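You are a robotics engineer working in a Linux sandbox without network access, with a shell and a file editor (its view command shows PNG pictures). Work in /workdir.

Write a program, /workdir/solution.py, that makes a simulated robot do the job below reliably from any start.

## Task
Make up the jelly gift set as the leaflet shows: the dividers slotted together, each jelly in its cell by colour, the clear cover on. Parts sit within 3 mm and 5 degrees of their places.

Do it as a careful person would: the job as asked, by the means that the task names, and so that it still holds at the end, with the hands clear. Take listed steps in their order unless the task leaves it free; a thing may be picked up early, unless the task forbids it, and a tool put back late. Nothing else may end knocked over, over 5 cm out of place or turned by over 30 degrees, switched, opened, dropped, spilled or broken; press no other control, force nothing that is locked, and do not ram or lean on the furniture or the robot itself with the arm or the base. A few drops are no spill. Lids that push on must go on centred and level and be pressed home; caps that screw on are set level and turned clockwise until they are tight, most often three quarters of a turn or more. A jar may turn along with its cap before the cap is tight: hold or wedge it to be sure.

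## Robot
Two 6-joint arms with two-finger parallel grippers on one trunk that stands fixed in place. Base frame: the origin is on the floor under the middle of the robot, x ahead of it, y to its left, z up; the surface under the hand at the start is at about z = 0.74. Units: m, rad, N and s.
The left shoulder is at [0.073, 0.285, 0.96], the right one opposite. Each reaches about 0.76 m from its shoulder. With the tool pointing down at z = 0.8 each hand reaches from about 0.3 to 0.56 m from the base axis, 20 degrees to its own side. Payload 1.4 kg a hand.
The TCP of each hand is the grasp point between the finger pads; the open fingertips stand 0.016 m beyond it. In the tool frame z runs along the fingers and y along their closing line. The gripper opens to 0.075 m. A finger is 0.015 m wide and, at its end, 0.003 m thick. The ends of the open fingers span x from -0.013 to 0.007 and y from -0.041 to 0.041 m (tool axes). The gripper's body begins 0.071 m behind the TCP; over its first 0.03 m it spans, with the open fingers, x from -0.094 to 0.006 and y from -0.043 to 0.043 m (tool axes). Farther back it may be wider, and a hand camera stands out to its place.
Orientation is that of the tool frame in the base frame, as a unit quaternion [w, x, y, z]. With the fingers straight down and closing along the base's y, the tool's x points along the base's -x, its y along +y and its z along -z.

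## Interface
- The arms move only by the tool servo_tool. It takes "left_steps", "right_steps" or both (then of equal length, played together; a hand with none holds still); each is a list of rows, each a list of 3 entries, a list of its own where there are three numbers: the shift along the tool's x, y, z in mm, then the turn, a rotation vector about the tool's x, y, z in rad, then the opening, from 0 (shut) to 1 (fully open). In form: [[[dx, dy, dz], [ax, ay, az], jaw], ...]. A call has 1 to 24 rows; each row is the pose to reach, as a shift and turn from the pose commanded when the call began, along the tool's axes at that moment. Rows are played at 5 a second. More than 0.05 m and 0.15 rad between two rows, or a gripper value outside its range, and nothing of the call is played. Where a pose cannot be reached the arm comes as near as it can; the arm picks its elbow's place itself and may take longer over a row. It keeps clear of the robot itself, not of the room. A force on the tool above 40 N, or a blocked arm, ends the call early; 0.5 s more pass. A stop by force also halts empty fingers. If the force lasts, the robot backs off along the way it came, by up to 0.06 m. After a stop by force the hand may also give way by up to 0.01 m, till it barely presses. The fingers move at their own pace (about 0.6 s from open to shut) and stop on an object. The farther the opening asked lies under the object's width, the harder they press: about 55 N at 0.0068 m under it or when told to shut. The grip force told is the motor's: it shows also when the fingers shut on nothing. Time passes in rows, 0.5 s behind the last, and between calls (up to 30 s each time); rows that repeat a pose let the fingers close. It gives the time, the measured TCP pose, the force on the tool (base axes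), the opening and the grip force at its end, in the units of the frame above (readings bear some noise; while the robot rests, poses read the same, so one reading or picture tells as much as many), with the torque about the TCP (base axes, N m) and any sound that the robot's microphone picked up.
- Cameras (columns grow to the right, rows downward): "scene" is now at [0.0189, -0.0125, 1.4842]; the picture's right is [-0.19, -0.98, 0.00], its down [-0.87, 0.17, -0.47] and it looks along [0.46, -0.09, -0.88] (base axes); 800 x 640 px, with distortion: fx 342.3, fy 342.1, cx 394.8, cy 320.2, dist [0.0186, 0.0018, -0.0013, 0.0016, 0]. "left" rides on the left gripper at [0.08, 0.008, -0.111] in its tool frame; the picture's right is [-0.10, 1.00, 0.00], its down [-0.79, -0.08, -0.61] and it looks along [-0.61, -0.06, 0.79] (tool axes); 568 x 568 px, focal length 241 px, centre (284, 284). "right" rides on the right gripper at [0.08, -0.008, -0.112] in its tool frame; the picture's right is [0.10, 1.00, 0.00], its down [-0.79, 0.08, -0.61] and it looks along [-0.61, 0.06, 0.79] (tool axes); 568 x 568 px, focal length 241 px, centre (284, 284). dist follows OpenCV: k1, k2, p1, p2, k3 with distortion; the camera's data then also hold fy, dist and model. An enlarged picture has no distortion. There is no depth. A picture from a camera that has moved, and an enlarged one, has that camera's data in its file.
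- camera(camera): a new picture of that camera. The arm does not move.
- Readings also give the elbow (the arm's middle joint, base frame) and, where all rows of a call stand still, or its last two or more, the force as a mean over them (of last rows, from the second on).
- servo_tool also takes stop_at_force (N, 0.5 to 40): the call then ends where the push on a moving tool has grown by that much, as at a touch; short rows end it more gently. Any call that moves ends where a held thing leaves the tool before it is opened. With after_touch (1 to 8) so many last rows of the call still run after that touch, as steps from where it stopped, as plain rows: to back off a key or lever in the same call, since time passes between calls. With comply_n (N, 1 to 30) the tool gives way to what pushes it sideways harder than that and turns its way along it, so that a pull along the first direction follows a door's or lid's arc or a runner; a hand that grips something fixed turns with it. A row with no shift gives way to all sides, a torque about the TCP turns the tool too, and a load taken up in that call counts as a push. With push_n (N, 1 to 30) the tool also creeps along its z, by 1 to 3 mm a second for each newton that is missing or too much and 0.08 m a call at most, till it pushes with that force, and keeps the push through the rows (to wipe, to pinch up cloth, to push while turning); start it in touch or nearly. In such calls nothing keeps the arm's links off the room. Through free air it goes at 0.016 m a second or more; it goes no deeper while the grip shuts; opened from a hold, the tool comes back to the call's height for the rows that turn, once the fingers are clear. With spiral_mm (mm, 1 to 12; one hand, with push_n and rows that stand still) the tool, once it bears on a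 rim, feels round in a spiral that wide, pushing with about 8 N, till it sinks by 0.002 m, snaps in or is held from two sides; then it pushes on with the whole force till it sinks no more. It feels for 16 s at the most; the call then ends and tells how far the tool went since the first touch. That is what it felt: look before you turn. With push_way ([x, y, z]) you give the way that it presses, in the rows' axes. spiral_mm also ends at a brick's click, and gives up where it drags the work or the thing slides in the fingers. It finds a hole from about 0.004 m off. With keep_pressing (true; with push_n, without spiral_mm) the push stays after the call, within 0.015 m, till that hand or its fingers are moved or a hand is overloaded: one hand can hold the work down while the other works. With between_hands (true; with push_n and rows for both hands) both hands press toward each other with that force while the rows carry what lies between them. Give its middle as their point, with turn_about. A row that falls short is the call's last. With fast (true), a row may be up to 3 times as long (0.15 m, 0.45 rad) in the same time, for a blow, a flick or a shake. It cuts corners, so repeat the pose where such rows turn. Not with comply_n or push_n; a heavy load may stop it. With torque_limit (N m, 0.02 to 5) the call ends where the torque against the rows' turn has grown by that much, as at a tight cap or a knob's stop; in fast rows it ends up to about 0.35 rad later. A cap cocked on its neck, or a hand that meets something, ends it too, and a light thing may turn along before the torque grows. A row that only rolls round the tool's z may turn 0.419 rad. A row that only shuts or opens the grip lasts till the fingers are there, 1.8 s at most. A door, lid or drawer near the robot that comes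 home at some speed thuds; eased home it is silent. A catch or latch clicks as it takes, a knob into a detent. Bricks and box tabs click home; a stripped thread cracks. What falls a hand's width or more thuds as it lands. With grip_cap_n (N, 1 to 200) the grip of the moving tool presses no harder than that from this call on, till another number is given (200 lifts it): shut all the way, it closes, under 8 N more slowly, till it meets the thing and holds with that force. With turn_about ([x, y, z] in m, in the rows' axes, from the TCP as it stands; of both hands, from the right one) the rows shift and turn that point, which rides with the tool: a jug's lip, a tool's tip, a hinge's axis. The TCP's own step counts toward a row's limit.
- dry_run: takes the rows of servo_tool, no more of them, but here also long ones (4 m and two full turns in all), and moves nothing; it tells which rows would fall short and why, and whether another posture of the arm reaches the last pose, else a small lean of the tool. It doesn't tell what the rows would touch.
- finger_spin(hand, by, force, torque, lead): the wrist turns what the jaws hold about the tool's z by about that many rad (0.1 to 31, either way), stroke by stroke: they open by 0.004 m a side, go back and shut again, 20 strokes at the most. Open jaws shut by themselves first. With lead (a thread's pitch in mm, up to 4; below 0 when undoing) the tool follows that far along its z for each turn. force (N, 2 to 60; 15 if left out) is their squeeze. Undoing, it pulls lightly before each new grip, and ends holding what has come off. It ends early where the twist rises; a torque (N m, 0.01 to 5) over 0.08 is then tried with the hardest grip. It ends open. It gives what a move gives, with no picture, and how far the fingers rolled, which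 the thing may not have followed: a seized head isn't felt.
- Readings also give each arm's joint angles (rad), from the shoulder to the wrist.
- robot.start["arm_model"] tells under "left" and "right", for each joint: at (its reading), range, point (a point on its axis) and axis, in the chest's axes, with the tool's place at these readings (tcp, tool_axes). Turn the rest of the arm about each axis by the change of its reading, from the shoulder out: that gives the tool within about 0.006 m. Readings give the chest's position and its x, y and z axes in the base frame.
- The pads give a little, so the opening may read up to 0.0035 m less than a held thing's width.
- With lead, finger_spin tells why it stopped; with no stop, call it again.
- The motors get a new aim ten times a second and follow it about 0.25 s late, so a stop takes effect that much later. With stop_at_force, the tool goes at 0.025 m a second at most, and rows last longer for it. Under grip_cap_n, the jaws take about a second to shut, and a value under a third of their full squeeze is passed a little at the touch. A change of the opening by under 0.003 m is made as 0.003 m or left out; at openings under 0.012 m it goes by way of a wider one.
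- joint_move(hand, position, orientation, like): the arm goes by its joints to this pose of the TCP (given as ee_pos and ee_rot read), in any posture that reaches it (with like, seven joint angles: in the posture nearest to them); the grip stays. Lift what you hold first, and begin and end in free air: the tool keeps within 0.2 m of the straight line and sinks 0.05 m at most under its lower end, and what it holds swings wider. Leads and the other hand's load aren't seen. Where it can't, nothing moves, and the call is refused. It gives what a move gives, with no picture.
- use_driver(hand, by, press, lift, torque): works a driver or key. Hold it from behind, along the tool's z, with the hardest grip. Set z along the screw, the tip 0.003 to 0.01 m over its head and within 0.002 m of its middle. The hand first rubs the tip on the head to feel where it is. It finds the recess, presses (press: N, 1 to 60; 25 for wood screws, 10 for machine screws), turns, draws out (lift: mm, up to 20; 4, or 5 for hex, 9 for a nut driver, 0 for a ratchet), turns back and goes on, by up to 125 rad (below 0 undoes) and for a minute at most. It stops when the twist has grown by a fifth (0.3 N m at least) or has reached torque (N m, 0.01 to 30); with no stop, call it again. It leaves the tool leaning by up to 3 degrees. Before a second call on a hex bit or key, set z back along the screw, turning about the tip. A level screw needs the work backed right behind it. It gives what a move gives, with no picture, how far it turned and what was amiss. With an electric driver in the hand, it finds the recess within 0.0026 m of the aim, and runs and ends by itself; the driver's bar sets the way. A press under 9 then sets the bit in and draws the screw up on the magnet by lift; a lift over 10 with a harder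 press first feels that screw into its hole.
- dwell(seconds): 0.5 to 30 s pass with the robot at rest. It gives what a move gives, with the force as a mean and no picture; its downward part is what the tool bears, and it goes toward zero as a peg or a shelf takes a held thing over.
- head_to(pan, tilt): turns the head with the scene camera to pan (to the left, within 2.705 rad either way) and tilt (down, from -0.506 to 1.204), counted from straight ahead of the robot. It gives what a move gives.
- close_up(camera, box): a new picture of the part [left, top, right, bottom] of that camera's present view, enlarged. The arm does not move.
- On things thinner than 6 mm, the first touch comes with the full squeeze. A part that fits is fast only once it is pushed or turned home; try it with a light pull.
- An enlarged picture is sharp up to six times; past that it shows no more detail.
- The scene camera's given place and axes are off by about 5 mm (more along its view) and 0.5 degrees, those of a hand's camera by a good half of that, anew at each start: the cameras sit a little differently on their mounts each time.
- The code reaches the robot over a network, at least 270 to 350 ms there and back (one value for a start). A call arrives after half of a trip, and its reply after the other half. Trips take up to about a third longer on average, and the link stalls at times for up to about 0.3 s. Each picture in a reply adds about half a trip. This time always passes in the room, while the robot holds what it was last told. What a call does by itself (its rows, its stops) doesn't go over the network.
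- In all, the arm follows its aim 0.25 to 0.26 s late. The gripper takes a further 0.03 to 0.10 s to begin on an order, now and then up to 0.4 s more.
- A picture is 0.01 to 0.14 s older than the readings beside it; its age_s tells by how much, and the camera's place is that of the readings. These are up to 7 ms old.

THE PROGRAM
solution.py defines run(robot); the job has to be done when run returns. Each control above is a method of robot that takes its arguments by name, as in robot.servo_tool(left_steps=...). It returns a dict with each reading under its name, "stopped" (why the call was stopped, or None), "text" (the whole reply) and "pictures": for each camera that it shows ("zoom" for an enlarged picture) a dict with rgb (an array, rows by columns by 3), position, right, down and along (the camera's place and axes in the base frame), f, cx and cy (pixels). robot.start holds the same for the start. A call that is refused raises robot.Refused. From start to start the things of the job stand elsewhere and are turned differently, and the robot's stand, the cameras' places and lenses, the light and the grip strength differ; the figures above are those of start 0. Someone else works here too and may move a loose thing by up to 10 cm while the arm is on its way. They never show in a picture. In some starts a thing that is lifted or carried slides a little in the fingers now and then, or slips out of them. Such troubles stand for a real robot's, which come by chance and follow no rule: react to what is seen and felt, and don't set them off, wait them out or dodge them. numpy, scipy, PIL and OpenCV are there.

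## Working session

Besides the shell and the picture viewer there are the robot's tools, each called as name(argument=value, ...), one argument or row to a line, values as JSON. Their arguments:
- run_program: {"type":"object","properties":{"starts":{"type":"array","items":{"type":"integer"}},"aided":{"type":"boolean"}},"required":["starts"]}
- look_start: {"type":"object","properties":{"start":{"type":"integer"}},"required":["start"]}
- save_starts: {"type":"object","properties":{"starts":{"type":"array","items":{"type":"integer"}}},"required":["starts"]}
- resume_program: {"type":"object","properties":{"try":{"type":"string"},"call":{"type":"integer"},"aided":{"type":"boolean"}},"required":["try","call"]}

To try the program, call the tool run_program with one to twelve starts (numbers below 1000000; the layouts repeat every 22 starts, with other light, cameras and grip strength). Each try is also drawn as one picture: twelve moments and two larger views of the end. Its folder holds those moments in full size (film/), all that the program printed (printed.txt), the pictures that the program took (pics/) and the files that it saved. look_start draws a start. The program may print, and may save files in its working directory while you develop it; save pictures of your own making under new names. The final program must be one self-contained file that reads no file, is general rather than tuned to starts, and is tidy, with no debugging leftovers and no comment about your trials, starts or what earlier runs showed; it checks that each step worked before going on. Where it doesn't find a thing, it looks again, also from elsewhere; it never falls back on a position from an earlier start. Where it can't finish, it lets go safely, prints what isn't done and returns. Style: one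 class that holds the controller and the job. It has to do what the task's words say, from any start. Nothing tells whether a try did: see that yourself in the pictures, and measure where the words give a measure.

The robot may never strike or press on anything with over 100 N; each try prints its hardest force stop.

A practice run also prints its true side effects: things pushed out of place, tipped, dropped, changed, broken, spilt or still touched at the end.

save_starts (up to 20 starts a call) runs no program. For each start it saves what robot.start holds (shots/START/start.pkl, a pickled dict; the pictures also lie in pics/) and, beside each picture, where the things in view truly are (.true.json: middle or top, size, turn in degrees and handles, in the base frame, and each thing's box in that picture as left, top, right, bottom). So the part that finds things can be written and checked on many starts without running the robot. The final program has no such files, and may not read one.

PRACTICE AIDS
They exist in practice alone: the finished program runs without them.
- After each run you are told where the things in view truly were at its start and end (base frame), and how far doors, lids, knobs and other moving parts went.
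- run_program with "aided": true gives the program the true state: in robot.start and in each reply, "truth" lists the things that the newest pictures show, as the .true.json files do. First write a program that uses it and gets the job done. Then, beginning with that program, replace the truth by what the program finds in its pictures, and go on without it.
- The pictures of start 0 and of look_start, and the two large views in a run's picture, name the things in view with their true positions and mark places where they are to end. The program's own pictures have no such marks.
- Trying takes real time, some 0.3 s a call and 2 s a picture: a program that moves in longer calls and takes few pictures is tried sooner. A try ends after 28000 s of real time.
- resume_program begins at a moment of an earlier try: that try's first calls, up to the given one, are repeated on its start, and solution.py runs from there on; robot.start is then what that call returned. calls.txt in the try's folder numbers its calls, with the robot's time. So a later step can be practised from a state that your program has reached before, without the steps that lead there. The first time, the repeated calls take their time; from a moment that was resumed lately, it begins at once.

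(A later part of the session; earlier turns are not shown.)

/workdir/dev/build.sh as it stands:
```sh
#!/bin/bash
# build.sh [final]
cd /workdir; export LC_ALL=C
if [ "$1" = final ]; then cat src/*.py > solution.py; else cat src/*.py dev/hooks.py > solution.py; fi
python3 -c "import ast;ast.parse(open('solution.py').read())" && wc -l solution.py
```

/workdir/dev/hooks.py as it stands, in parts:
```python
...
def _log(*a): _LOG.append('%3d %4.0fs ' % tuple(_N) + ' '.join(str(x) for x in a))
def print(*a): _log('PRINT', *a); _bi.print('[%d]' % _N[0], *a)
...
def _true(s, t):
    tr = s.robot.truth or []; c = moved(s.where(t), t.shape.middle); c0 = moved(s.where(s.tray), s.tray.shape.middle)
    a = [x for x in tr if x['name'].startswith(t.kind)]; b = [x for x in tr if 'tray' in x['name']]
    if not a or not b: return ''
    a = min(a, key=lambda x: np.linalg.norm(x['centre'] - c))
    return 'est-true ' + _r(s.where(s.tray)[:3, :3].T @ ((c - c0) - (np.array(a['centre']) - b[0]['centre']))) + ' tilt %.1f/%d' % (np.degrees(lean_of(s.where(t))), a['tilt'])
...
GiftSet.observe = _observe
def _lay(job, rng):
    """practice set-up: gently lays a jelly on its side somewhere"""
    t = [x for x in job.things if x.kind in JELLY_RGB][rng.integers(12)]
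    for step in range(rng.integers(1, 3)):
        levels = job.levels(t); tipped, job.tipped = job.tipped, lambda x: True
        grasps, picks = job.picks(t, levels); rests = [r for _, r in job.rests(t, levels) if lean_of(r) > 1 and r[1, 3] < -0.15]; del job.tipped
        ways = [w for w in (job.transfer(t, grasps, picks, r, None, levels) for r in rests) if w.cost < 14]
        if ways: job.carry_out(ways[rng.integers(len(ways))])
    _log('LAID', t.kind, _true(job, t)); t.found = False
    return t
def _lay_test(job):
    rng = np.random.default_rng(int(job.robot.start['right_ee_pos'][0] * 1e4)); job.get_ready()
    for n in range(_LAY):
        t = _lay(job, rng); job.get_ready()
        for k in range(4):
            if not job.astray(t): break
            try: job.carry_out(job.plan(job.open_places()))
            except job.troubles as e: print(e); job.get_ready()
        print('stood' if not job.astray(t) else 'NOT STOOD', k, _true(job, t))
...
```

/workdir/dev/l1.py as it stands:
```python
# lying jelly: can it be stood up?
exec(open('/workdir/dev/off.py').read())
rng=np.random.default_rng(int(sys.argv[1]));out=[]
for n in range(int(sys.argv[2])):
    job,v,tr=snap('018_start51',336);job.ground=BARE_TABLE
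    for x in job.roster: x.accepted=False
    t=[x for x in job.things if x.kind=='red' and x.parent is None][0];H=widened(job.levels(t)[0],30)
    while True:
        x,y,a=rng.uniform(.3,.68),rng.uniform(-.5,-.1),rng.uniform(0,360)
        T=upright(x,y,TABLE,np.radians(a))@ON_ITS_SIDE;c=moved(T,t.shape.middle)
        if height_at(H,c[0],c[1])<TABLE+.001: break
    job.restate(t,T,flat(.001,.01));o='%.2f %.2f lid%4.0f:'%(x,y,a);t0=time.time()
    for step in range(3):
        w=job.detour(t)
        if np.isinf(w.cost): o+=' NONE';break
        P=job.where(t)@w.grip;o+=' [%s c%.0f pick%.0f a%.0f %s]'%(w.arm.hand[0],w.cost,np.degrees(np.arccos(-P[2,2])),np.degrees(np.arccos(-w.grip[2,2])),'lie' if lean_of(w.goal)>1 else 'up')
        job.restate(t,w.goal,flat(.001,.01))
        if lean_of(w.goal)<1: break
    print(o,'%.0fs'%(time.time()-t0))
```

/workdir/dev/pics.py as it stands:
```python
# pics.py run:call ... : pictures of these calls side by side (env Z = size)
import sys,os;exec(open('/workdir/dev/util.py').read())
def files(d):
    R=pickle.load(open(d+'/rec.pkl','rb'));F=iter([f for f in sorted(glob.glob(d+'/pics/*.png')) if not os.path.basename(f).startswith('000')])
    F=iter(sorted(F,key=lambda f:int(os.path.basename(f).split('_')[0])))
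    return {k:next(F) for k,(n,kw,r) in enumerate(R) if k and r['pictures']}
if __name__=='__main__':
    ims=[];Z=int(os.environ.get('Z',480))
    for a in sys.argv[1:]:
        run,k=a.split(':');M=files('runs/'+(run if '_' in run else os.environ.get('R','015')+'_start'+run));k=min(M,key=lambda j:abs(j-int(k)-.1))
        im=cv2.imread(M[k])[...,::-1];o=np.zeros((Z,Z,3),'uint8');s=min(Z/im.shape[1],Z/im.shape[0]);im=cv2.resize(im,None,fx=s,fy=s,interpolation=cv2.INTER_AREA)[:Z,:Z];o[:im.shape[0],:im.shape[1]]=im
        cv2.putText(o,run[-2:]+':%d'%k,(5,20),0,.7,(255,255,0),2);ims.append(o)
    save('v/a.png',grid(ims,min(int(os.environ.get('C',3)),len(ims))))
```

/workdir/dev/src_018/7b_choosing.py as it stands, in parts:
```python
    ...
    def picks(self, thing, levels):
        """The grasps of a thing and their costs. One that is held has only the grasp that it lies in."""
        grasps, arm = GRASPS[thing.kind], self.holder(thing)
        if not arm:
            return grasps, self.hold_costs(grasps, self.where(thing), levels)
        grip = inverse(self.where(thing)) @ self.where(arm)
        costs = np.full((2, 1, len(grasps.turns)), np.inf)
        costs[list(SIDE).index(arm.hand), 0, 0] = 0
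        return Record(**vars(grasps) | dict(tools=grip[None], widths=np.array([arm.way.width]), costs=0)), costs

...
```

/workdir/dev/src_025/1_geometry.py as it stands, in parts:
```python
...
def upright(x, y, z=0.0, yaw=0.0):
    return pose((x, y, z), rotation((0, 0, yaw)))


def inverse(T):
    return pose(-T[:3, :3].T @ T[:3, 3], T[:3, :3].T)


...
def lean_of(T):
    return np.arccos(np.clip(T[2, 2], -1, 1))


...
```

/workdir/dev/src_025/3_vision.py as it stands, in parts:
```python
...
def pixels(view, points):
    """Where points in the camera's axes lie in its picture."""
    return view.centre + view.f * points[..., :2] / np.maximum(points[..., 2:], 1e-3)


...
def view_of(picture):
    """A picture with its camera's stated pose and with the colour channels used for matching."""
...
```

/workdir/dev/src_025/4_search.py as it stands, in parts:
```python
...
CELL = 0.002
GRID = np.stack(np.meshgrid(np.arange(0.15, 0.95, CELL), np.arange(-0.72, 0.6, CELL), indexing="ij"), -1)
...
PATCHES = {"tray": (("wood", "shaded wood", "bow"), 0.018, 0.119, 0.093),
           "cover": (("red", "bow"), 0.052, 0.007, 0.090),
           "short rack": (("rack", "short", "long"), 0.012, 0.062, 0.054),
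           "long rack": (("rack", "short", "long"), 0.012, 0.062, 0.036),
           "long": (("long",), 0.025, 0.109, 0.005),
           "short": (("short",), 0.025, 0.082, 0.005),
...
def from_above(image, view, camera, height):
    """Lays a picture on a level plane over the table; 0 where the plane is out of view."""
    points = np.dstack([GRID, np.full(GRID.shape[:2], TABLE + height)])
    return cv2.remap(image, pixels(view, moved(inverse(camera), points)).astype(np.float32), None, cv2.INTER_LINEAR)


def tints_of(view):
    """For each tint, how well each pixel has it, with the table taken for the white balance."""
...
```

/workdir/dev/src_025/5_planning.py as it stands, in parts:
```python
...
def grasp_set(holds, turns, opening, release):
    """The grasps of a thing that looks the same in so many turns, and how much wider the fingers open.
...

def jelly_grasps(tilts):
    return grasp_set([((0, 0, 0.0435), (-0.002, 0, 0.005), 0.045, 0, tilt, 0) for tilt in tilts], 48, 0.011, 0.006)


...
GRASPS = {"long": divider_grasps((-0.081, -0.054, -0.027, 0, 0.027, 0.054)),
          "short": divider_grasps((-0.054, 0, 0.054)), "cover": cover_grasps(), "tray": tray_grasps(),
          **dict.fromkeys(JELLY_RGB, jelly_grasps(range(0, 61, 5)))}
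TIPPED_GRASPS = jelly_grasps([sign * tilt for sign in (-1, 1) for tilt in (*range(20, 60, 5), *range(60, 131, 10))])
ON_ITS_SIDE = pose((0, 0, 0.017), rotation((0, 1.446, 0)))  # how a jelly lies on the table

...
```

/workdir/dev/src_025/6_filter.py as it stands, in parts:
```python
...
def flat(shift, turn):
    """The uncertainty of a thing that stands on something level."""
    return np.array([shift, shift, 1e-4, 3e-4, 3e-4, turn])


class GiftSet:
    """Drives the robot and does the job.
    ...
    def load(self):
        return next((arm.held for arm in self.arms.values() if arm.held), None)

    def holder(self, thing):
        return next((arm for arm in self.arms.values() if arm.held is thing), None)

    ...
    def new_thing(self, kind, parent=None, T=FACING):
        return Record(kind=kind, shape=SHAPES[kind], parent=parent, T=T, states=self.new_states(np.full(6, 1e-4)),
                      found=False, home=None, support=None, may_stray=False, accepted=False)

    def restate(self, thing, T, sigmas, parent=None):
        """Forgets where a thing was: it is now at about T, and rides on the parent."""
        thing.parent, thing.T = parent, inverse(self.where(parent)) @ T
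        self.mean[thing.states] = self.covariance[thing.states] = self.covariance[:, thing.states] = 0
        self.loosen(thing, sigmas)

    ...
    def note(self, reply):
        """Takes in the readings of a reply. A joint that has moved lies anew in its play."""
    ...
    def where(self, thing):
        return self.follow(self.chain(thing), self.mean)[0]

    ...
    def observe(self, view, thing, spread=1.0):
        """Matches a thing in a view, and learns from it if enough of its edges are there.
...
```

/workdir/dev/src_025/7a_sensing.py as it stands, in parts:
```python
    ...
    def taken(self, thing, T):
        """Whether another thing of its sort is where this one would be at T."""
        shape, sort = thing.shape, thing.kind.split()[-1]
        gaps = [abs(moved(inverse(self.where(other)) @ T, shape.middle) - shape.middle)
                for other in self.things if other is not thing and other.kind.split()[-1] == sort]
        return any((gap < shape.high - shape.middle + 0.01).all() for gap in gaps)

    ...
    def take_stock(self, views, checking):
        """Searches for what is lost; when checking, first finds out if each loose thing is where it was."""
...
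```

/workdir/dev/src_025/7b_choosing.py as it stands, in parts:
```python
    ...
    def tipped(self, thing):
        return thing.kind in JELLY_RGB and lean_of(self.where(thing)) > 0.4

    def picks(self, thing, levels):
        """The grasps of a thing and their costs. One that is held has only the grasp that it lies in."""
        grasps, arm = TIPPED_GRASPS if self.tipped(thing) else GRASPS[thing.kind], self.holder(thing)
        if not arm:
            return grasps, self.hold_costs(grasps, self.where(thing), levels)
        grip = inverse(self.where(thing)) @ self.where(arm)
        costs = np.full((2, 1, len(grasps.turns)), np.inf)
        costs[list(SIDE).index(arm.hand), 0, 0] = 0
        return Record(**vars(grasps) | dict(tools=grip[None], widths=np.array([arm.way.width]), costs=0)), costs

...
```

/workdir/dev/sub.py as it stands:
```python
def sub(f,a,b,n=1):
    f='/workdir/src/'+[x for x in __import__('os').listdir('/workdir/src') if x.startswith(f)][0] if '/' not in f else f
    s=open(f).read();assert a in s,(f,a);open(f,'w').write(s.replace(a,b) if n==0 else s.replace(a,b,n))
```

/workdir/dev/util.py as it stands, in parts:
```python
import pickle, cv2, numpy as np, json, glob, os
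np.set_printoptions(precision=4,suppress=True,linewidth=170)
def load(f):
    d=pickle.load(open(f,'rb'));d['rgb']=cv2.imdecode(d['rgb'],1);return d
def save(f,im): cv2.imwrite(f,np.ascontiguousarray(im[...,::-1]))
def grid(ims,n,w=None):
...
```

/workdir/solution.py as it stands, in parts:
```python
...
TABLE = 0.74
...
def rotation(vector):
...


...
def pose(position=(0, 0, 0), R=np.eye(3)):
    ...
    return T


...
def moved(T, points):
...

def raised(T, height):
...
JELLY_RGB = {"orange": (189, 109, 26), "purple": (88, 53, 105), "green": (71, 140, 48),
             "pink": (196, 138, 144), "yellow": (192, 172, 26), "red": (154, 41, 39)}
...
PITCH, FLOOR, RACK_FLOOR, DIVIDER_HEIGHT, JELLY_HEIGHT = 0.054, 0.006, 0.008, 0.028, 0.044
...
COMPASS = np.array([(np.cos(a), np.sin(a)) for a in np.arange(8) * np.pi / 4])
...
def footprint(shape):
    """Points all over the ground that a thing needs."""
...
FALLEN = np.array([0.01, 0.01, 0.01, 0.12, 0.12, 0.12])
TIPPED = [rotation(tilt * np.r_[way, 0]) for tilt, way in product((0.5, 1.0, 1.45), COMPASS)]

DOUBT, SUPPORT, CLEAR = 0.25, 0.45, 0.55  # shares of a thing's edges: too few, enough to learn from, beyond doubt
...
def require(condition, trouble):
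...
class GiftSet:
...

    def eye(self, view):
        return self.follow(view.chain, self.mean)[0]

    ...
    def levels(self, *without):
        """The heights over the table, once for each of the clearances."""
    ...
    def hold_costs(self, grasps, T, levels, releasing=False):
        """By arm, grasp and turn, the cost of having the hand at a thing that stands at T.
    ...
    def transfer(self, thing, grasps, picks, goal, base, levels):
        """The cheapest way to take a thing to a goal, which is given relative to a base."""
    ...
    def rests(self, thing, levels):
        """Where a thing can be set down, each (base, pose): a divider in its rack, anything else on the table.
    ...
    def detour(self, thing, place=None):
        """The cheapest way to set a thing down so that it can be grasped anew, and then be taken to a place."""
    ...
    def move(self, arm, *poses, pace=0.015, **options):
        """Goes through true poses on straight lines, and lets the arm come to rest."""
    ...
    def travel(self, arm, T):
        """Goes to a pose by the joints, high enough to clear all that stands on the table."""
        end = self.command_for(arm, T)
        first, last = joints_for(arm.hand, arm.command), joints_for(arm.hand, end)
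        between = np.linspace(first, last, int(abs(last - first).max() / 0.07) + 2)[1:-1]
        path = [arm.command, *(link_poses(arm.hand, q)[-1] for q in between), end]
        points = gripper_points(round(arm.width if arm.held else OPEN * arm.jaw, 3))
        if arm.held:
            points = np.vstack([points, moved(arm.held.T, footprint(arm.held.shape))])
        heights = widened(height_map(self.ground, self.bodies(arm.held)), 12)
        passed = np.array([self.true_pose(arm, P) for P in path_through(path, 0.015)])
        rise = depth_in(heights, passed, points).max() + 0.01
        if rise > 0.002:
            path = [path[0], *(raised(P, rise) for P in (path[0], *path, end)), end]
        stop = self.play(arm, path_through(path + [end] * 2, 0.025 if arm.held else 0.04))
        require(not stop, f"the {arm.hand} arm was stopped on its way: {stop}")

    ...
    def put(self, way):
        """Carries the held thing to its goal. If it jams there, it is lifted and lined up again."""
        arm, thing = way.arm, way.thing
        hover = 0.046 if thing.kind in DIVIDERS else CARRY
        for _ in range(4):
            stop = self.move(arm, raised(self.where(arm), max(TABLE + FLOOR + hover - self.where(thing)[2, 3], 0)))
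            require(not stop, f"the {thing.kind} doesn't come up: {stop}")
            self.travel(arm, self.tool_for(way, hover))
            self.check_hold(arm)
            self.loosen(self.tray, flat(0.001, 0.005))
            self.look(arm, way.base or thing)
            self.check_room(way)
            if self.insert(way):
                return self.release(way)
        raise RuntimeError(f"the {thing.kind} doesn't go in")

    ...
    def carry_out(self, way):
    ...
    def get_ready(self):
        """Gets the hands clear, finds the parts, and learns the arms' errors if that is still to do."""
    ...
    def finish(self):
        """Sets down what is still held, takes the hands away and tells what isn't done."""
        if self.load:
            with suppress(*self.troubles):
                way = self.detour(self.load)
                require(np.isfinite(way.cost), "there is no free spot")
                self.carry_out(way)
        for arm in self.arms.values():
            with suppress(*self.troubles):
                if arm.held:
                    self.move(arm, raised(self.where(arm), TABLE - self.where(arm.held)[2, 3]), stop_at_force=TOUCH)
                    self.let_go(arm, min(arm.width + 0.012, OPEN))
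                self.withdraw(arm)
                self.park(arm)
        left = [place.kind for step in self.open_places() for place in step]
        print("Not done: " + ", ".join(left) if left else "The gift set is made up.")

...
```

```bash
cd /workdir && cat > /tmp/e5.py <<'E'
exec(open('dev/sub.py').read())
sub('5','''def jelly_grasps(tilts):
    return grasp_set([((0, 0, 0.0435), (-0.002, 0, 0.005), 0.045, 0, tilt, 0) for tilt in tilts], 48, 0.011, 0.006)
''','''def jelly_grasps(tilts, signs=(1,), height=0.0435, width=0.045):
    """A jelly is held by its rim, unless that lies on the table."""
    return grasp_set([((0, 0, height), (-0.002, 0, 0.005), width, 0, sign * tilt, 0)
                      for sign in signs for tilt in tilts], 48, 0.011, 0.006)
''')
sub('5','''TIPPED_GRASPS = jelly_grasps([sign * tilt for sign in (-1, 1) for tilt in (*range(20, 60, 5), *range(60, 131, 10))])
''','''TIPPED_GRASPS = jelly_grasps((*range(20, 60, 5), *range(60, 131, 10)), (-1, 1))
UPTURNED_GRASPS = jelly_grasps(range(115, 156, 5), (-1, 1), height=0.014, width=0.038)
''')
sub('7b','''        grasps, arm = TIPPED_GRASPS if self.tipped(thing) else GRASPS[thing.kind], self.holder(thing)
''','''        grasps, arm = GRASPS[thing.kind], self.holder(thing)
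        if self.tipped(thing):
            grasps = UPTURNED_GRASPS if lean_of(self.where(thing)) > 2.5 else TIPPED_GRASPS
''')
E
python3 /tmp/e5.py && dev/build.sh && cat dev/off.py | head -30; sed -e 's/@ON_ITS_SIDE/@pose((0,0,.044),rotation((0,np.pi,0)))/; s/range(3)/range(4)/' dev/l1.py > dev/l2.py; OMP_NUM_THREADS=1 timeout 550 python3 dev/l2.py 0 10
```

```text
1617 solution.py
# offline helpers on top of src/*
import pickle,json,glob,os,sys,time
_src=''.join(open(f).read() for f in sorted(glob.glob('/workdir/src/[1-9]*.py')))
open('/tmp/all.py','w').write(_src);exec(compile(_src,'/tmp/all.py','exec'))
exec(open('/workdir/dev/util.py').read())
from scipy.spatial.transform import Rotation as Rot
def qpose(r,h):
    q=r[h+'_ee_rot'];return pose(r[h+'_ee_pos'],Rot.from_quat([*q[1:],q[0]]).as_matrix())
def V(f):
    p=load(f);v=view_of(p);v.cam=p['cam'];v.last=p['last'];v.name=f;return v
def draw(v,es,im=None):
    im=v.rgb.astype('uint8').copy() if im is None else im
    for e,m in es:
        for a,f in zip(e.spots,m.found):
            x,y=np.round(a).astype(int)
            if 0<x<im.shape[1]-1 and 0<y<im.shape[0]-1: im[y:y+2,x:x+2]=(0,255,0) if f else (255,0,255)
    return im
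_align=align;LAST=[None]
def align(v,e,*a):
    m=_align(v,e,*a);LAST[0]=(e,m);return m
def tT(t,z=TABLE): return upright(*t['centre'][:2],z,np.radians(t['yaw']))
def true_things(i):
    tr=truth(i);W=[('tray',tT(tr[0]))]
    for k in range(1,6): W.append(('long' if k<3 else 'short',tT(tr[k],.748)))
    for n,ks in(('long',[1,2]),('short',[3,4,5])): W.append((n+' rack',upright(*np.mean([tr[k]['centre'][:2] for k in ks],0),TABLE,np.radians(tr[ks[0]]['yaw']))))
    for k,t in enumerate(tr[6:]):
        if 'jelly' in t['name']: W.append((t['name'].split()[0],tT(t)))
    return W
def feed(job,f):
    v=V(f);job.note(v.last);return job.attach(v,v.cam)
0.54 -0.39 lid  15: [r c34 pick60 a120 lie] [r c4 pick28 a55 up] 3s
0.53 -0.21 lid 196: [r c34 pick60 a120 lie] [r c4 pick28 a55 up] 3s
0.66 -0.17 lid   1: [r c34 pick60 a120 lie] [r c4 pick28 a55 up] 3s
0.37 -0.15 lid 195: [r c34 pick55 a125 lie] [r c4 pick28 a55 up] 3s
0.41 -0.33 lid  10: [r c34 pick60 a120 lie] [r c4 pick28 a55 up] 3s
0.53 -0.35 lid 359: [r c34 pick60 a120 lie] [r c4 pick28 a55 up] 3s
0.67 -0.23 lid 234: [r c34 pick60 a120 lie] [r c4 pick28 a55 up] 3s
0.56 -0.34 lid  49: [r c34 pick60 a120 lie] [r c4 pick28 a55 up] 3s
0.57 -0.29 lid 112: [r c34 pick60 a120 lie] [r c4 pick28 a55 up] 2s
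0.44 -0.27 lid 116: [r c34 pick60 a120 lie] [r c4 pick28 a55 up] 2s
```

```bash
cd /workdir && cat > /tmp/e6.py <<'E'
exec(open('dev/sub.py').read())
sub('6','''TIPPED = [rotation(tilt * np.r_[way, 0]) for tilt, way in product((0.5, 1.0, 1.45), COMPASS)]
''','''TIPPED = [rotation(tilt * np.r_[way, 0]) for tilt, way in (*product((0.5, 1.0, 1.45), COMPASS), (np.pi, COMPASS[0]))]
''')
sub('8','''            points = np.vstack([points, moved(arm.held.T, footprint(arm.held.shape))])
''','''            ends = [footprint(arm.held.shape) + (0, 0, z) for z in (0, arm.held.shape.high[2])]
            points = np.vstack([points, moved(arm.held.T, np.vstack(ends))])
''')
sub('9','''            stop = self.move(arm, raised(self.where(arm), max(TABLE + FLOOR + hover - self.where(thing)[2, 3], 0)))
''','''            stop = self.move(arm, raised(self.where(arm), max(FLOOR + hover - self.height_of(thing), 0)))
''')
sub('9','''raised(self.where(arm), TABLE - self.where(arm.held)[2, 3])''','''raised(self.where(arm), -self.height_of(arm.held))''')
sub('6','''    def eye(self, view):
''','''    def height_of(self, thing):
        """How high a thing's lowest point is over the table."""
        return moved(self.where(thing), np.vstack(thing.shape.corners))[:, 2].min() - TABLE

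    def eye(self, view):
''')
s=open('dev/hooks.py').read()
a,b=s.index('def _lay(job'),s.index('def _lay_test')
s=s[:a]+'''def _lay(job, rng):
    """practice set-up: gently stands a jelly on its lid somewhere"""
    t = [x for x in job.things if x.kind in JELLY_RGB][rng.integers(12)]; levels = job.levels(t); T0 = t.T, t.parent
    U = [r for _, r in job.rests(t, levels) if r[1, 3] < -0.15]; U = U[rng.integers(len(U))] @ pose((0, 0, .044), rotation((0, np.pi, 0)))
    t.T = U; w = job.detour(t); t.T = T0[0]
    for G, goal in ((TIPPED_GRASPS, w.goal), (UPTURNED_GRASPS, U)):
        way = job.transfer(t, G, job.hold_costs(G, job.where(t), levels), goal, None, levels); require(np.isfinite(way.cost), 'cannot lay'); job.carry_out(way)
    _log('LAID', t.kind, _true(job, t)); t.found = False; t.T = T0[0]
    return t
'''+s[b:]
s=s.replace("        t = _lay(job, rng); job.get_ready()\n","        try: t = _lay(job, rng)\n        except (AttributeError, *job.troubles) as e: print('lay:', e); job.get_ready(); job.load and job.finish(); continue\n        job.get_ready(); print('seen', t.found, _true(job, t))\n")
open('dev/hooks.py','w').write(s)
E
python3 /tmp/e6.py && dev/build.sh && echo "_LAY=2" >> solution.py
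```

```text
1623 solution.py
```

run_program(
  starts=[49,54,66],
  aided=true,
)

```text
start 49: the program ran to its end; ended at 516 s after 252 calls; force stops 0; side effects: none; picture: runs/026_start49/film.png
truly, at the start (base frame, m): wooden gift tray middle [0.535, -0.097, 0.757], turned -175.0 degrees; long divider middle [0.288, -0.128, 0.762], turned -92.0 degrees; long divider middle [0.324, -0.129, 0.762], turned -92.0 degrees; short divider middle [0.306, 0.128, 0.762], turned -109.0 degrees; short divider middle [0.34, 0.116, 0.762], turned -109.0 degrees; short divider middle [0.374, 0.105, 0.762], turned -109.0 degrees; orange jelly middle [0.401, -0.365, 0.762], turned -89.0 degrees; purple jelly middle [0.368, -0.298, 0.762], turned -108.0 degrees; green jelly middle [0.601, -0.256, 0.762], turned -166.0 degrees; pink jelly middle [0.298, -0.375, 0.762], turned -103.0 degrees; yellow jelly middle [0.668, -0.459, 0.762], turned -51.0 degrees; red jelly middle [0.57, -0.431, 0.762], turned -71.0 degrees; red jelly middle [0.33, -0.451, 0.762], turned -81.0 degrees; yellow jelly middle [0.455, -0.453, 0.762], turned -79.0 degrees; pink jelly middle [0.477, -0.258, 0.762], turned -93.0 degrees; green jelly middle [0.351, -0.542, 0.762], turned -118.0 degrees
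truly, at the end (base frame, m): wooden gift tray middle [0.535, -0.097, 0.757], turned -175.0 degrees; long divider middle [0.288, -0.128, 0.762], turned -92.0 degrees; long divider middle [0.324, -0.129, 0.762], turned -92.0 degrees; short divider middle [0.306, 0.128, 0.762], turned -109.0 degrees; short divider middle [0.34, 0.116, 0.762], turned -109.0 degrees; short divider middle [0.374, 0.105, 0.762], turned -109.0 degrees; orange jelly middle [0.401, -0.365, 0.762], turned -89.0 degrees; purple jelly middle [0.368, -0.298, 0.762], turned -108.0 degrees; green jelly middle [0.601, -0.256, 0.762], turned -166.0 degrees; pink jelly middle [0.298, -0.375, 0.762], turned -103.0 degrees; yellow jelly middle [0.668, -0.459, 0.762], turned -51.0 degrees; red jelly middle [0.57, -0.431, 0.762], turned -71.0 degrees; red jelly middle [0.33, -0.451, 0.762], turned -81.0 degrees; yellow jelly middle [0.553, -0.34, 0.762], turned -160.0 degrees; pink jelly middle [0.477, -0.258, 0.762], turned -93.0 degrees; green jelly middle [0.351, -0.542, 0.762], turned -118.0 degrees
[89] seen True est-true (-3.6 2.3 0.7) tilt 178.7/180
[141] stood 2 est-true (-2.0 2.4 0.1) tilt 0.0/0
[200] seen True est-true (-5.8 1.9 1.7) tilt 176.3/180
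[252] stood 2 est-true (-2.6 0.9 -0.4) tilt 0.0/0
calls 252, 515 s, cpu 97 s; found 21; misfits co103.04 sh95.72 sh86.11 sh77.07 lo82.73 lo70.82 or103.88 or132.32 pu83.05 pu69.89 gr139.75 gr44.84 pi89.96 pi33.66 ye84.85 ye123.56 re130.88 re111.65

start 54: the program ran to its end; ended at 409 s after 231 calls; force stops 0; side effects: none; picture: runs/026_start54/film.png
truly, at the start (base frame, m): wooden gift tray middle [0.509, -0.066, 0.757], turned -90.0 degrees; long divider middle [0.3, -0.058, 0.762], turned -88.0 degrees; long divider middle [0.336, -0.057, 0.762], turned -88.0 degrees; short divider middle [0.315, 0.152, 0.762], turned -90.0 degrees; short divider middle [0.351, 0.152, 0.762], turned -90.0 degrees; short divider middle [0.387, 0.153, 0.762], turned -90.0 degrees; orange jelly middle [0.309, -0.308, 0.762], turned -87.0 degrees; purple jelly middle [0.336, -0.209, 0.762], turned -84.0 degrees; green jelly middle [0.517, -0.228, 0.762], turned 177.0 degrees; pink jelly middle [0.346, -0.411, 0.762], turned -156.0 degrees; yellow jelly middle [0.668, -0.374, 0.762], turned 65.0 degrees; red jelly middle [0.65, -0.299, 0.762], turned 24.0 degrees; red jelly middle [0.377, -0.301, 0.762], turned -2.0 degrees; yellow jelly middle [0.542, -0.387, 0.762], turned -89.0 degrees; pink jelly middle [0.441, -0.237, 0.762], turned -85.0 degrees; green jelly middle [0.426, -0.466, 0.762], turned -110.0 degrees
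truly, at the end (base frame, m): wooden gift tray middle [0.509, -0.066, 0.757], turned -90.0 degrees; long divider middle [0.3, -0.058, 0.762], turned -88.0 degrees; long divider middle [0.336, -0.057, 0.762], turned -88.0 degrees; short divider middle [0.315, 0.152, 0.762], turned -90.0 degrees; short divider middle [0.351, 0.152, 0.762], turned -90.0 degrees; short divider middle [0.387, 0.153, 0.762], turned -90.0 degrees; orange jelly middle [0.309, -0.308, 0.762], turned -87.0 degrees; purple jelly middle [0.336, -0.209, 0.762], turned -84.0 degrees; green jelly middle [0.517, -0.228, 0.762], turned 177.0 degrees; pink jelly middle [0.346, -0.411, 0.762], turned -156.0 degrees; yellow jelly middle [0.668, -0.374, 0.762], turned 65.0 degrees; red jelly middle [0.65, -0.299, 0.762], turned 24.0 degrees; red jelly middle [0.377, -0.301, 0.762], turned -2.0 degrees; yellow jelly middle [0.523, -0.405, 0.762], turned -109.0 degrees; pink jelly middle [0.441, -0.237, 0.762], turned -85.0 degrees; green jelly middle [0.426, -0.466, 0.762], turned -110.0 degrees
[34] lay: 'types.SimpleNamespace' object has no attribute 'goal'
[99] seen True 
[183] the yellow doesn't go in
[231] stood 3 est-true (-3.0 0.8 1.1) tilt 0.0/0
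calls 231, 409 s, cpu 73 s; found 21; misfits co103.61 sh85.22 sh76.56 sh68.94 lo61.00 lo49.07 or71.86 or134.77 pu55.22 pu75.53 gr131.42 gr46.70 pi50.10 pi113.01 ye85.16 ye91.29 re82.26 re81.66

start 66: the program ran to its end; ended at 483 s after 230 calls; force stops 0; side effects: none; picture: runs/026_start66/film.png
truly, at the start (base frame, m): wooden gift tray middle [0.502, -0.044, 0.757], turned -88.0 degrees; long divider middle [0.313, -0.007, 0.762], turned -106.0 degrees; long divider middle [0.348, -0.017, 0.762], turned -106.0 degrees; short divider middle [0.287, 0.225, 0.762], turned -93.0 degrees; short divider middle [0.323, 0.223, 0.762], turned -93.0 degrees; short divider middle [0.359, 0.221, 0.762], turned -93.0 degrees; orange jelly middle [0.293, -0.324, 0.762], turned -162.0 degrees; purple jelly middle [0.354, -0.224, 0.762], turned -70.0 degrees; green jelly middle [0.572, -0.207, 0.762], turned -87.0 degrees; pink jelly middle [0.337, -0.397, 0.762], turned -96.0 degrees; yellow jelly middle [0.642, -0.363, 0.762], turned -149.0 degrees; red jelly middle [0.65, -0.15, 0.762], turned -72.0 degrees; red jelly middle [0.454, -0.479, 0.762], turned -89.0 degrees; yellow jelly middle [0.482, -0.409, 0.762], turned -88.0 degrees; pink jelly middle [0.468, -0.259, 0.762], turned -85.0 degrees; green jelly middle [0.355, -0.467, 0.762], turned 99.0 degrees
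truly, at the end (base frame, m): 
[104] seen True 
[104] there is no way to place the pink
[106] there is no way to place the pink
[108] there is no way to place the pink
[110] there is no way to place the pink
[112] NOT STOOD 3 
[177] seen True 
[230] stood 2 
calls 230, 482 s, cpu 106 s; found 21; misfits co96.51 sh100.54 sh92.04 sh84.41 lo55.08 lo43.11 or84.05 or117.26 pu87.46 pu59.30 gr148.88 gr54.47 pi117.46 pi79.59 ye94.86 ye91.63 re137.01 re55.78
```

```bash
cd /workdir && W=140 dev/L 026_start54 88 231 "WAY\|find\|PRINT\|miss\|LAID\|SURVEY" | awk '!s[$0]++' | head -70; echo; W=140 dev/L 026_start66 60 112 "WAY\|find\|PRINT\|LAID\|SURVEY"
```

```text
(no output)
```

```bash
cd /workdir && F(){ awk -v a=$2 -v b=$3 '$1>=a && $1<=b' runs/$1/log.txt | grep -E "$4" | sed -E 's/ +/ /g; s/inhand/ih/; s/est-true/et/' | cut -c1-140 | awk '!s[$0]++'; }; F 026_start54 88 231 "WAY|find|PRINT|miss|LAID" | head -60; echo; F 026_start66 60 112 "WAY|find|PRINT|LAID|SURVEY"
```

```text
 88 170s miss (0.4 1.2) h39.1 ih (-1.5 0.0 3.5)(-0.2 0.1 0.2) et (0.3 2.6 1.2) tilt 179.7/179
 91 176s LAID yellow 
 99 187s find yellow 78 [82, 71, 68] (536 -416 763) 
 99 187s SURVEY missing []
 99 187s PRINT seen True 
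 99 187s WAY yellow right cost 34.3 tilt 57 from (532 -412 772) to (540 -440 757) TABLE
104 221s miss (1.4 0.4)
116 240s miss (2.2 7.3) h25.7 ih (1.2 0.1 -4.2)(0.2 1.2 0.0) et (-5.1 0.9 3.8) tilt 82.2/82
120 244s miss (1.1 0.4) h19.3 ih (1.3 0.0 -4.1)(0.2 1.3 0.0) et (-5.5 1.1 4.2) tilt 82.7/82
120 244s miss (1.1 8.4) h19.3 ih (1.3 0.0 -4.1)(0.2 1.3 0.0) et (-5.5 1.1 4.2) tilt 82.7/82
124 248s miss (1.5 7.8) h18.2 ih (1.2 0.0 -4.0)(0.2 1.4 0.0) et (-4.9 1.0 3.4) tilt 82.3/82
128 252s miss (1.7 8.0) h18.5 ih (1.3 0.0 -4.1)(0.3 1.4 0.0) et (-5.0 1.1 3.7) tilt 82.3/82
137 264s miss (3.1 9.0) h27.6 ih (1.2 -0.0 -0.8)(0.3 -3.6 0.0) et (-4.0 0.8 0.8) tilt 82.4/77
141 269s miss (3.4 7.4) h25.5 ih (1.2 -0.1 -0.8)(0.4 -3.5 0.0) et (-4.1 1.4 -0.1) tilt 81.8/77
141 269s miss (3.4 9.8) h25.5 ih (1.2 -0.1 -0.8)(0.4 -3.5 0.0) et (-4.1 1.4 -0.1) tilt 81.8/77
145 273s miss (4.1 9.8) h25.3 ih (1.2 -0.1 -0.6)(0.4 -3.2 0.1) et (-3.1 1.0 -0.1) tilt 81.5/77
149 277s miss (4.4 9.8) h25.2 ih (1.2 -0.1 -0.6)(0.4 -3.2 0.1) et (-3.2 1.2 -0.1) tilt 81.4/77
158 289s miss (1.0 4.3) h23.1 ih (1.2 -0.2 -0.5)(0.5 -3.1 0.1) et (-3.4 1.6 0.4) tilt 82.7/78
158 289s miss (1.0 8.6) h23.1 ih (1.2 -0.2 -0.5)(0.5 -3.1 0.1) et (-3.4 1.6 0.4) tilt 82.7/78
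162 293s miss (1.8 8.8) h22.9 ih (1.2 -0.2 -0.4)(0.5 -3.0 0.1) et (-3.4 1.2 0.4) tilt 82.3/78
166 297s miss (2.0 8.9) h23.0 ih (1.2 -0.2 -0.3)(0.5 -2.9 0.1) et (-3.5 1.3 0.6) tilt 82.2/78
175 309s miss (0.9 3.0) h21.9 ih (1.2 -0.2 -0.3)(0.5 -2.8 0.2) et (-3.9 1.2 0.3) tilt 82.9/79
175 309s miss (0.9 8.2) h21.9 ih (1.2 -0.2 -0.3)(0.5 -2.8 0.2) et (-3.9 1.2 0.3) tilt 82.9/79
179 313s miss (0.8 8.6) h22.1 ih (1.2 -0.2 -0.2)(0.6 -2.7 0.2) et (-4.1 0.7 0.7) tilt 82.5/79
183 317s miss (1.7 8.9) h22.2 ih (1.2 -0.2 -0.2)(0.6 -2.6 0.2) et (-4.2 0.9 0.9) tilt 82.3/79
183 317s PRINT the yellow doesn't go in
187 327s SURVEY missing []
187 327s WAY yellow right cost 25.2 tilt 11 from (299 -580 880) to (520 -420 757) TABLE
196 344s miss (1.6 0.6) h19.4 ih (-0.0 -0.0 0.1)(0.0 0.1 0.1) et (-3.4 1.3 0.5) tilt 83.3/80
196 344s miss (1.6 8.6) h19.4 ih (-0.0 -0.0 0.1)(0.0 0.1 0.1) et (-3.4 1.3 0.5) tilt 83.3/80
200 349s miss (1.3 5.9) h16.8 ih (-0.0 -0.0 0.1)(0.0 0.1 0.1) et (-3.3 1.4 0.1) tilt 82.9/80
204 353s miss (1.6 6.6) h17.3 ih (-0.0 -0.1 0.2)(0.0 0.2 0.1) et (-3.8 1.2 -0.2) tilt 82.4/79
207 360s WAY yellow right cost 5.1 tilt 27 from (517 -463 768) to (520 -400 740) TABLE
212 378s miss (0.4 1.5)
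224 398s miss (1.8 0.3) h1.9 ih (-0.5 0.1 -1.9)(0.2 -2.3 0.1) et (-2.4 1.2 1.9) tilt 0.4/3
224 398s miss (1.8 8.1) h1.9 ih (-0.5 0.1 -1.9)(0.2 -2.3 0.1) et (-2.4 1.2 1.9) tilt 0.4/3
228 402s miss (0.8 1.1) h-5.0 ih (-0.6 0.1 -2.0)(0.2 -2.4 0.1) et (-3.2 0.4 1.1) tilt 0.2/2
231 409s PRINT stood 3 et (-3.0 0.8 1.1) tilt 0.0/0

 64 133s WAY pink left cost 11.3 tilt 43 from (441 352 764) to (300 -160 784) TABLE
 94 191s LAID pink 
101 199s find pink 78 [68, 22, 44] (298 -157 768) 
104 199s find pink 78 [73, 55, 48] (716 -287 783) 
104 199s SURVEY missing []
104 199s PRINT seen True 
104 199s PRINT there is no way to place the pink
106 199s SURVEY missing []
106 199s PRINT there is no way to place the pink
108 199s SURVEY missing []
108 199s PRINT there is no way to place the pink
110 199s SURVEY missing []
110 199s PRINT there is no way to place the pink
112 199s SURVEY missing []
112 199s PRINT NOT STOOD 3 
112 199s WAY green right cost 2.0 tilt 35 from (567 -202 789) to (520 -260 757) TABLE
```

```bash
cd /workdir && rm -f v/a.png; R=026 C=3 Z=420 python3 dev/pics.py 66:99 66:100 66:101 66:102 66:103 66:104
```

```text
(no output)
```

View /workdir/v/a.png

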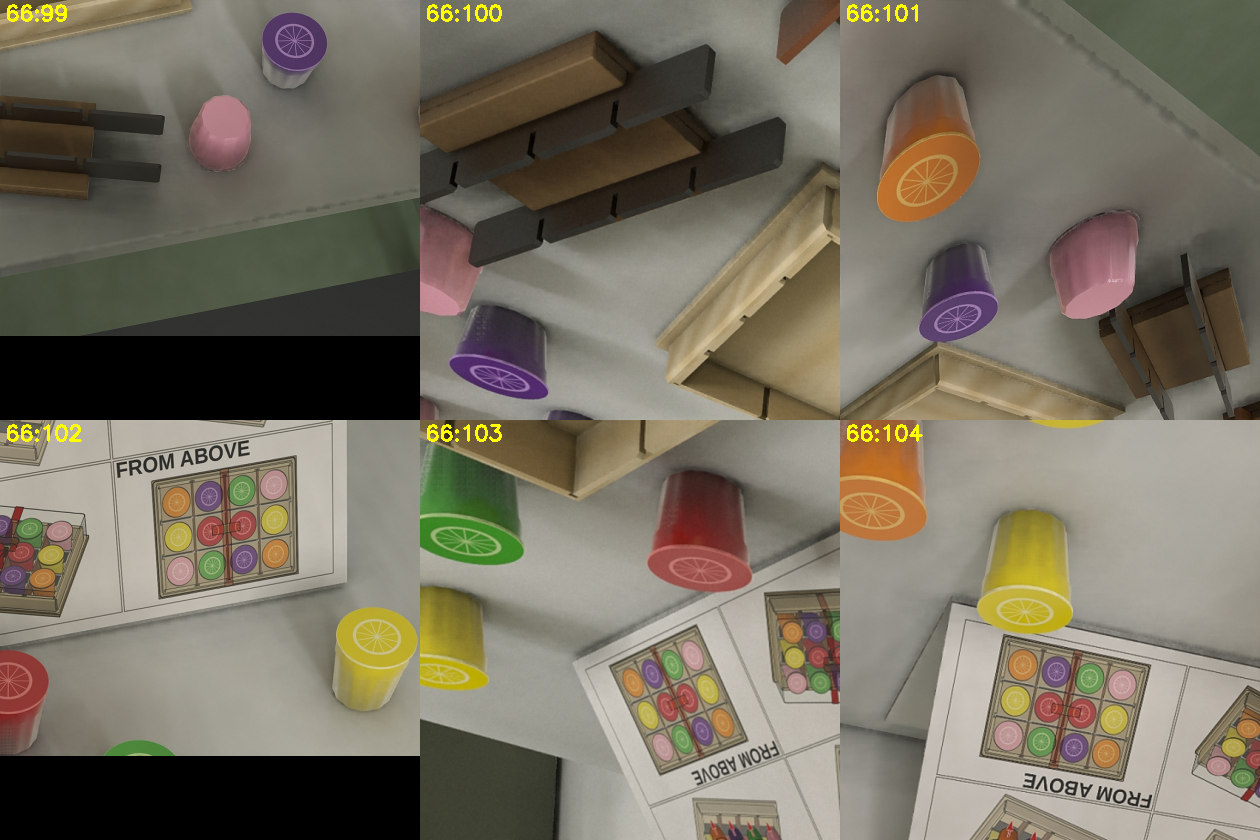

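```bash
cd /workdir && cat > dev/p1.py <<'E'
exec(open('/workdir/dev/off.py').read())
def scored(kind,sights):
    names,height,length,width=PATCHES[kind]
    image=np.max([from_above(sum(t[n] for n in names),v,c,height) for v,c,t in sights],axis=0)
    st=np.arange(-21,22)*CELL;x,y=np.meshgrid(st,st,indexing='ij');b=np.hypot(x,y)-length;i,a=(b>-.014)&(b<0),(b>.003)&(b<.012)
    best=cv2.filter2D(image,-1,i/i.sum()-a/a.sum(),borderType=cv2.BORDER_CONSTANT);pk=(best==ndimage.maximum_filter(best,17))&(best>.15)
    o=np.argsort(-best[pk]);return best[pk][o],GRID[pk][o]
def sights_at(d,k):
    R=pickle.load(open(d+'/rec.pkl','rb'));files=[f for f in sorted(glob.glob(d+'/pics/*.png'),key=lambda f:int(os.path.basename(f).split('_')[0])) if not os.path.basename(f).startswith('000')];f=0;S=[]
    for j,(n,kw,r) in enumerate(R[1:],1):
        for c,p in r['pictures'].items():
            if n=='close_up' and kw['camera']=='scene' and j in k: v=view_of(dict(p,rgb=cv2.imread(files[f])[...,::-1]));S.append((v,v.stated,tints_of(v)))
            f+=1
    return S
def surveys(d): return [int(l.split()[0]) for l in open(d+'/log.txt') if 'SURVEY' in l]
if __name__=='__main__':
  T={c:[] for c in JELLY_RGB};Fa={c:[] for c in JELLY_RGB}
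  for d in sorted(glob.glob('runs/02[24]_*')):
    k=surveys(d)[0];S=sights_at(d,(k-1,k))
    for c in JELLY_RGB:
        s,p=scored(c,S);T[c]+=list(s[:2]);Fa[c]+=list(s[2:3])
  for c in T: print(c,'true min',np.sort(T[c])[:3].round(2),'false max',np.sort(Fa[c])[::-1][:5].round(2))
  for d,ks,c in(('026_start66',(97,98),'pink'),('026_start54',(95,96),'yellow'),('024_start67',(240,241),'orange'),('018_start51',(350,351),'red'),('026_start49',(85,86),'yellow')):
    S=sights_at('runs/'+d,ks);print(d,len(S),*([(round(float(a),2),b.round(2).tolist()) for a,b in zip(*scored(c,S))] if S else []))
E
python3 dev/p1.py
```

```text
orange true min [0.35 0.52 0.53] false max [0.42 0.42 0.4  0.39 0.36]
purple true min [0.88 0.89 0.9 ] false max [0.17 0.17 0.16 0.16 0.15]
green true min [0.7  0.71 0.71] false max []
pink true min [0.69 0.7  0.82] false max [0.36 0.33 0.3  0.3  0.29]
yellow true min [0.39 0.43 0.49] false max []
red true min [0.76 0.77 0.77] false max [0.49 0.48 0.34 0.34 0.3 ]
026_start66 2 (0.94, [0.33, -0.39]) (0.87, [0.29, -0.16]) (0.36, [0.73, -0.3]) (0.35, [0.75, -0.3]) (0.26, [0.73, -0.15]) (0.21, [0.76, -0.19]) (0.19, [0.76, -0.35]) (0.19, [0.73, -0.04]) (0.17, [0.71, -0.25]) (0.16, [0.88, -0.05]) (0.16, [0.87, -0.08]) (0.16, [0.78, -0.29]) (0.16, [0.71, -0.02]) (0.15, [0.65, -0.15])
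026_start54 2 (0.61, [0.67, -0.38]) (0.61, [0.53, -0.42])
024_start67 2 (0.77, [0.33, -0.31]) (0.71, [0.65, -0.28])
018_start51 2 (0.91, [0.52, -0.02]) (0.84, [0.52, -0.26]) (0.25, [0.43, 0.24]) (0.24, [0.58, 0.25]) (0.24, [0.58, 0.27]) (0.23, [0.48, 0.27]) (0.23, [0.84, -0.14]) (0.23, [0.56, 0.25]) (0.23, [0.48, 0.25]) (0.22, [0.82, -0.13]) (0.22, [0.56, 0.27])
026_start49 2 (0.66, [0.42, -0.43]) (0.57, [0.67, -0.45])
```

```bash
cd /workdir && cat > dev/p2.py <<'E'
exec(open('/workdir/dev/p1.py').read().split("if __name__")[0])
import copy
out=[]
for d in sorted(glob.glob('runs/02[24]_*'))[int(sys.argv[1])::2]:
    R=pickle.load(open(d+'/rec.pkl','rb'));st=R[0][2]
    for c,p in st['pictures'].items(): p['rgb']=cv2.imread(f'{d}/pics/000_{c}.png')[...,::-1]
    job=GiftSet(Record(start=st,Refused=KeyError));k=surveys(d)[0]
    for r in R[1:k-1]: job.note(r[2])
    S=sights_at(d,(k-1,k));V_=[s[0] for s in S]
    for v in V_: v.arm,v.chain=None,[(v.stated,job.scene_states,np.eye(6))]
    S=job.take_stock(V_,True)
    for c in JELLY_RGB:
        t=job.new_thing(c);s,p=scored(c,S)
        for sc,(x,y) in list(zip(s,p))[:5]:
            T=upright(x,y,TABLE)
            if sc<.2 or job.taken(t,T): continue
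            m,P=job.mean.copy(),job.covariance.copy();job.restate(t,T,flat(.1,1e-3))
            oc=[abs(pixels(v,moved(inverse(cam),T[:3,3]))/v.size-.5).max() for v,cam,_ in S]
            sh=job.observe(V_[np.argmin(oc)],t,spread=.05) or 0;job.mean,job.covariance=m,P
            out.append((round(float(sh),2),c,round(float(sc),2),round(x,2),round(y,2),d[-2:]))
print(len(out),*[tuple(map(str,o)) for o in sorted(out)[::-1][:6]],sep='\n')
E
export OMP_NUM_THREADS=1; python3 dev/p2.py 0 > /tmp/a0 & python3 dev/p2.py 1 > /tmp/a1; wait; cat /tmp/a0 /tmp/a1 | tr -d "'"
```

```text
83
(0.68, pink, 0.28, 0.51, -0.19, 72)
(0.29, pink, 0.26, 0.62, -0.3, 56)
(0.27, pink, 0.22, 0.9, -0.1, 74)
(0.26, pink, 0.24, 0.72, -0.35, 74)
(0.25, pink, 0.36, 0.73, -0.3, 66)
(0.25, pink, 0.27, 0.74, -0.1, 62)
84
(0.3, pink, 0.27, 0.72, -0.28, 71)
(0.29, pink, 0.26, 0.69, -0.25, 63)
(0.26, pink, 0.31, 0.7, -0.31, 61)
(0.26, pink, 0.26, 0.72, -0.19, 65)
(0.26, pink, 0.25, 0.73, -0.15, 77)
(0.25, pink, 0.26, 0.78, -0.32, 57)
```

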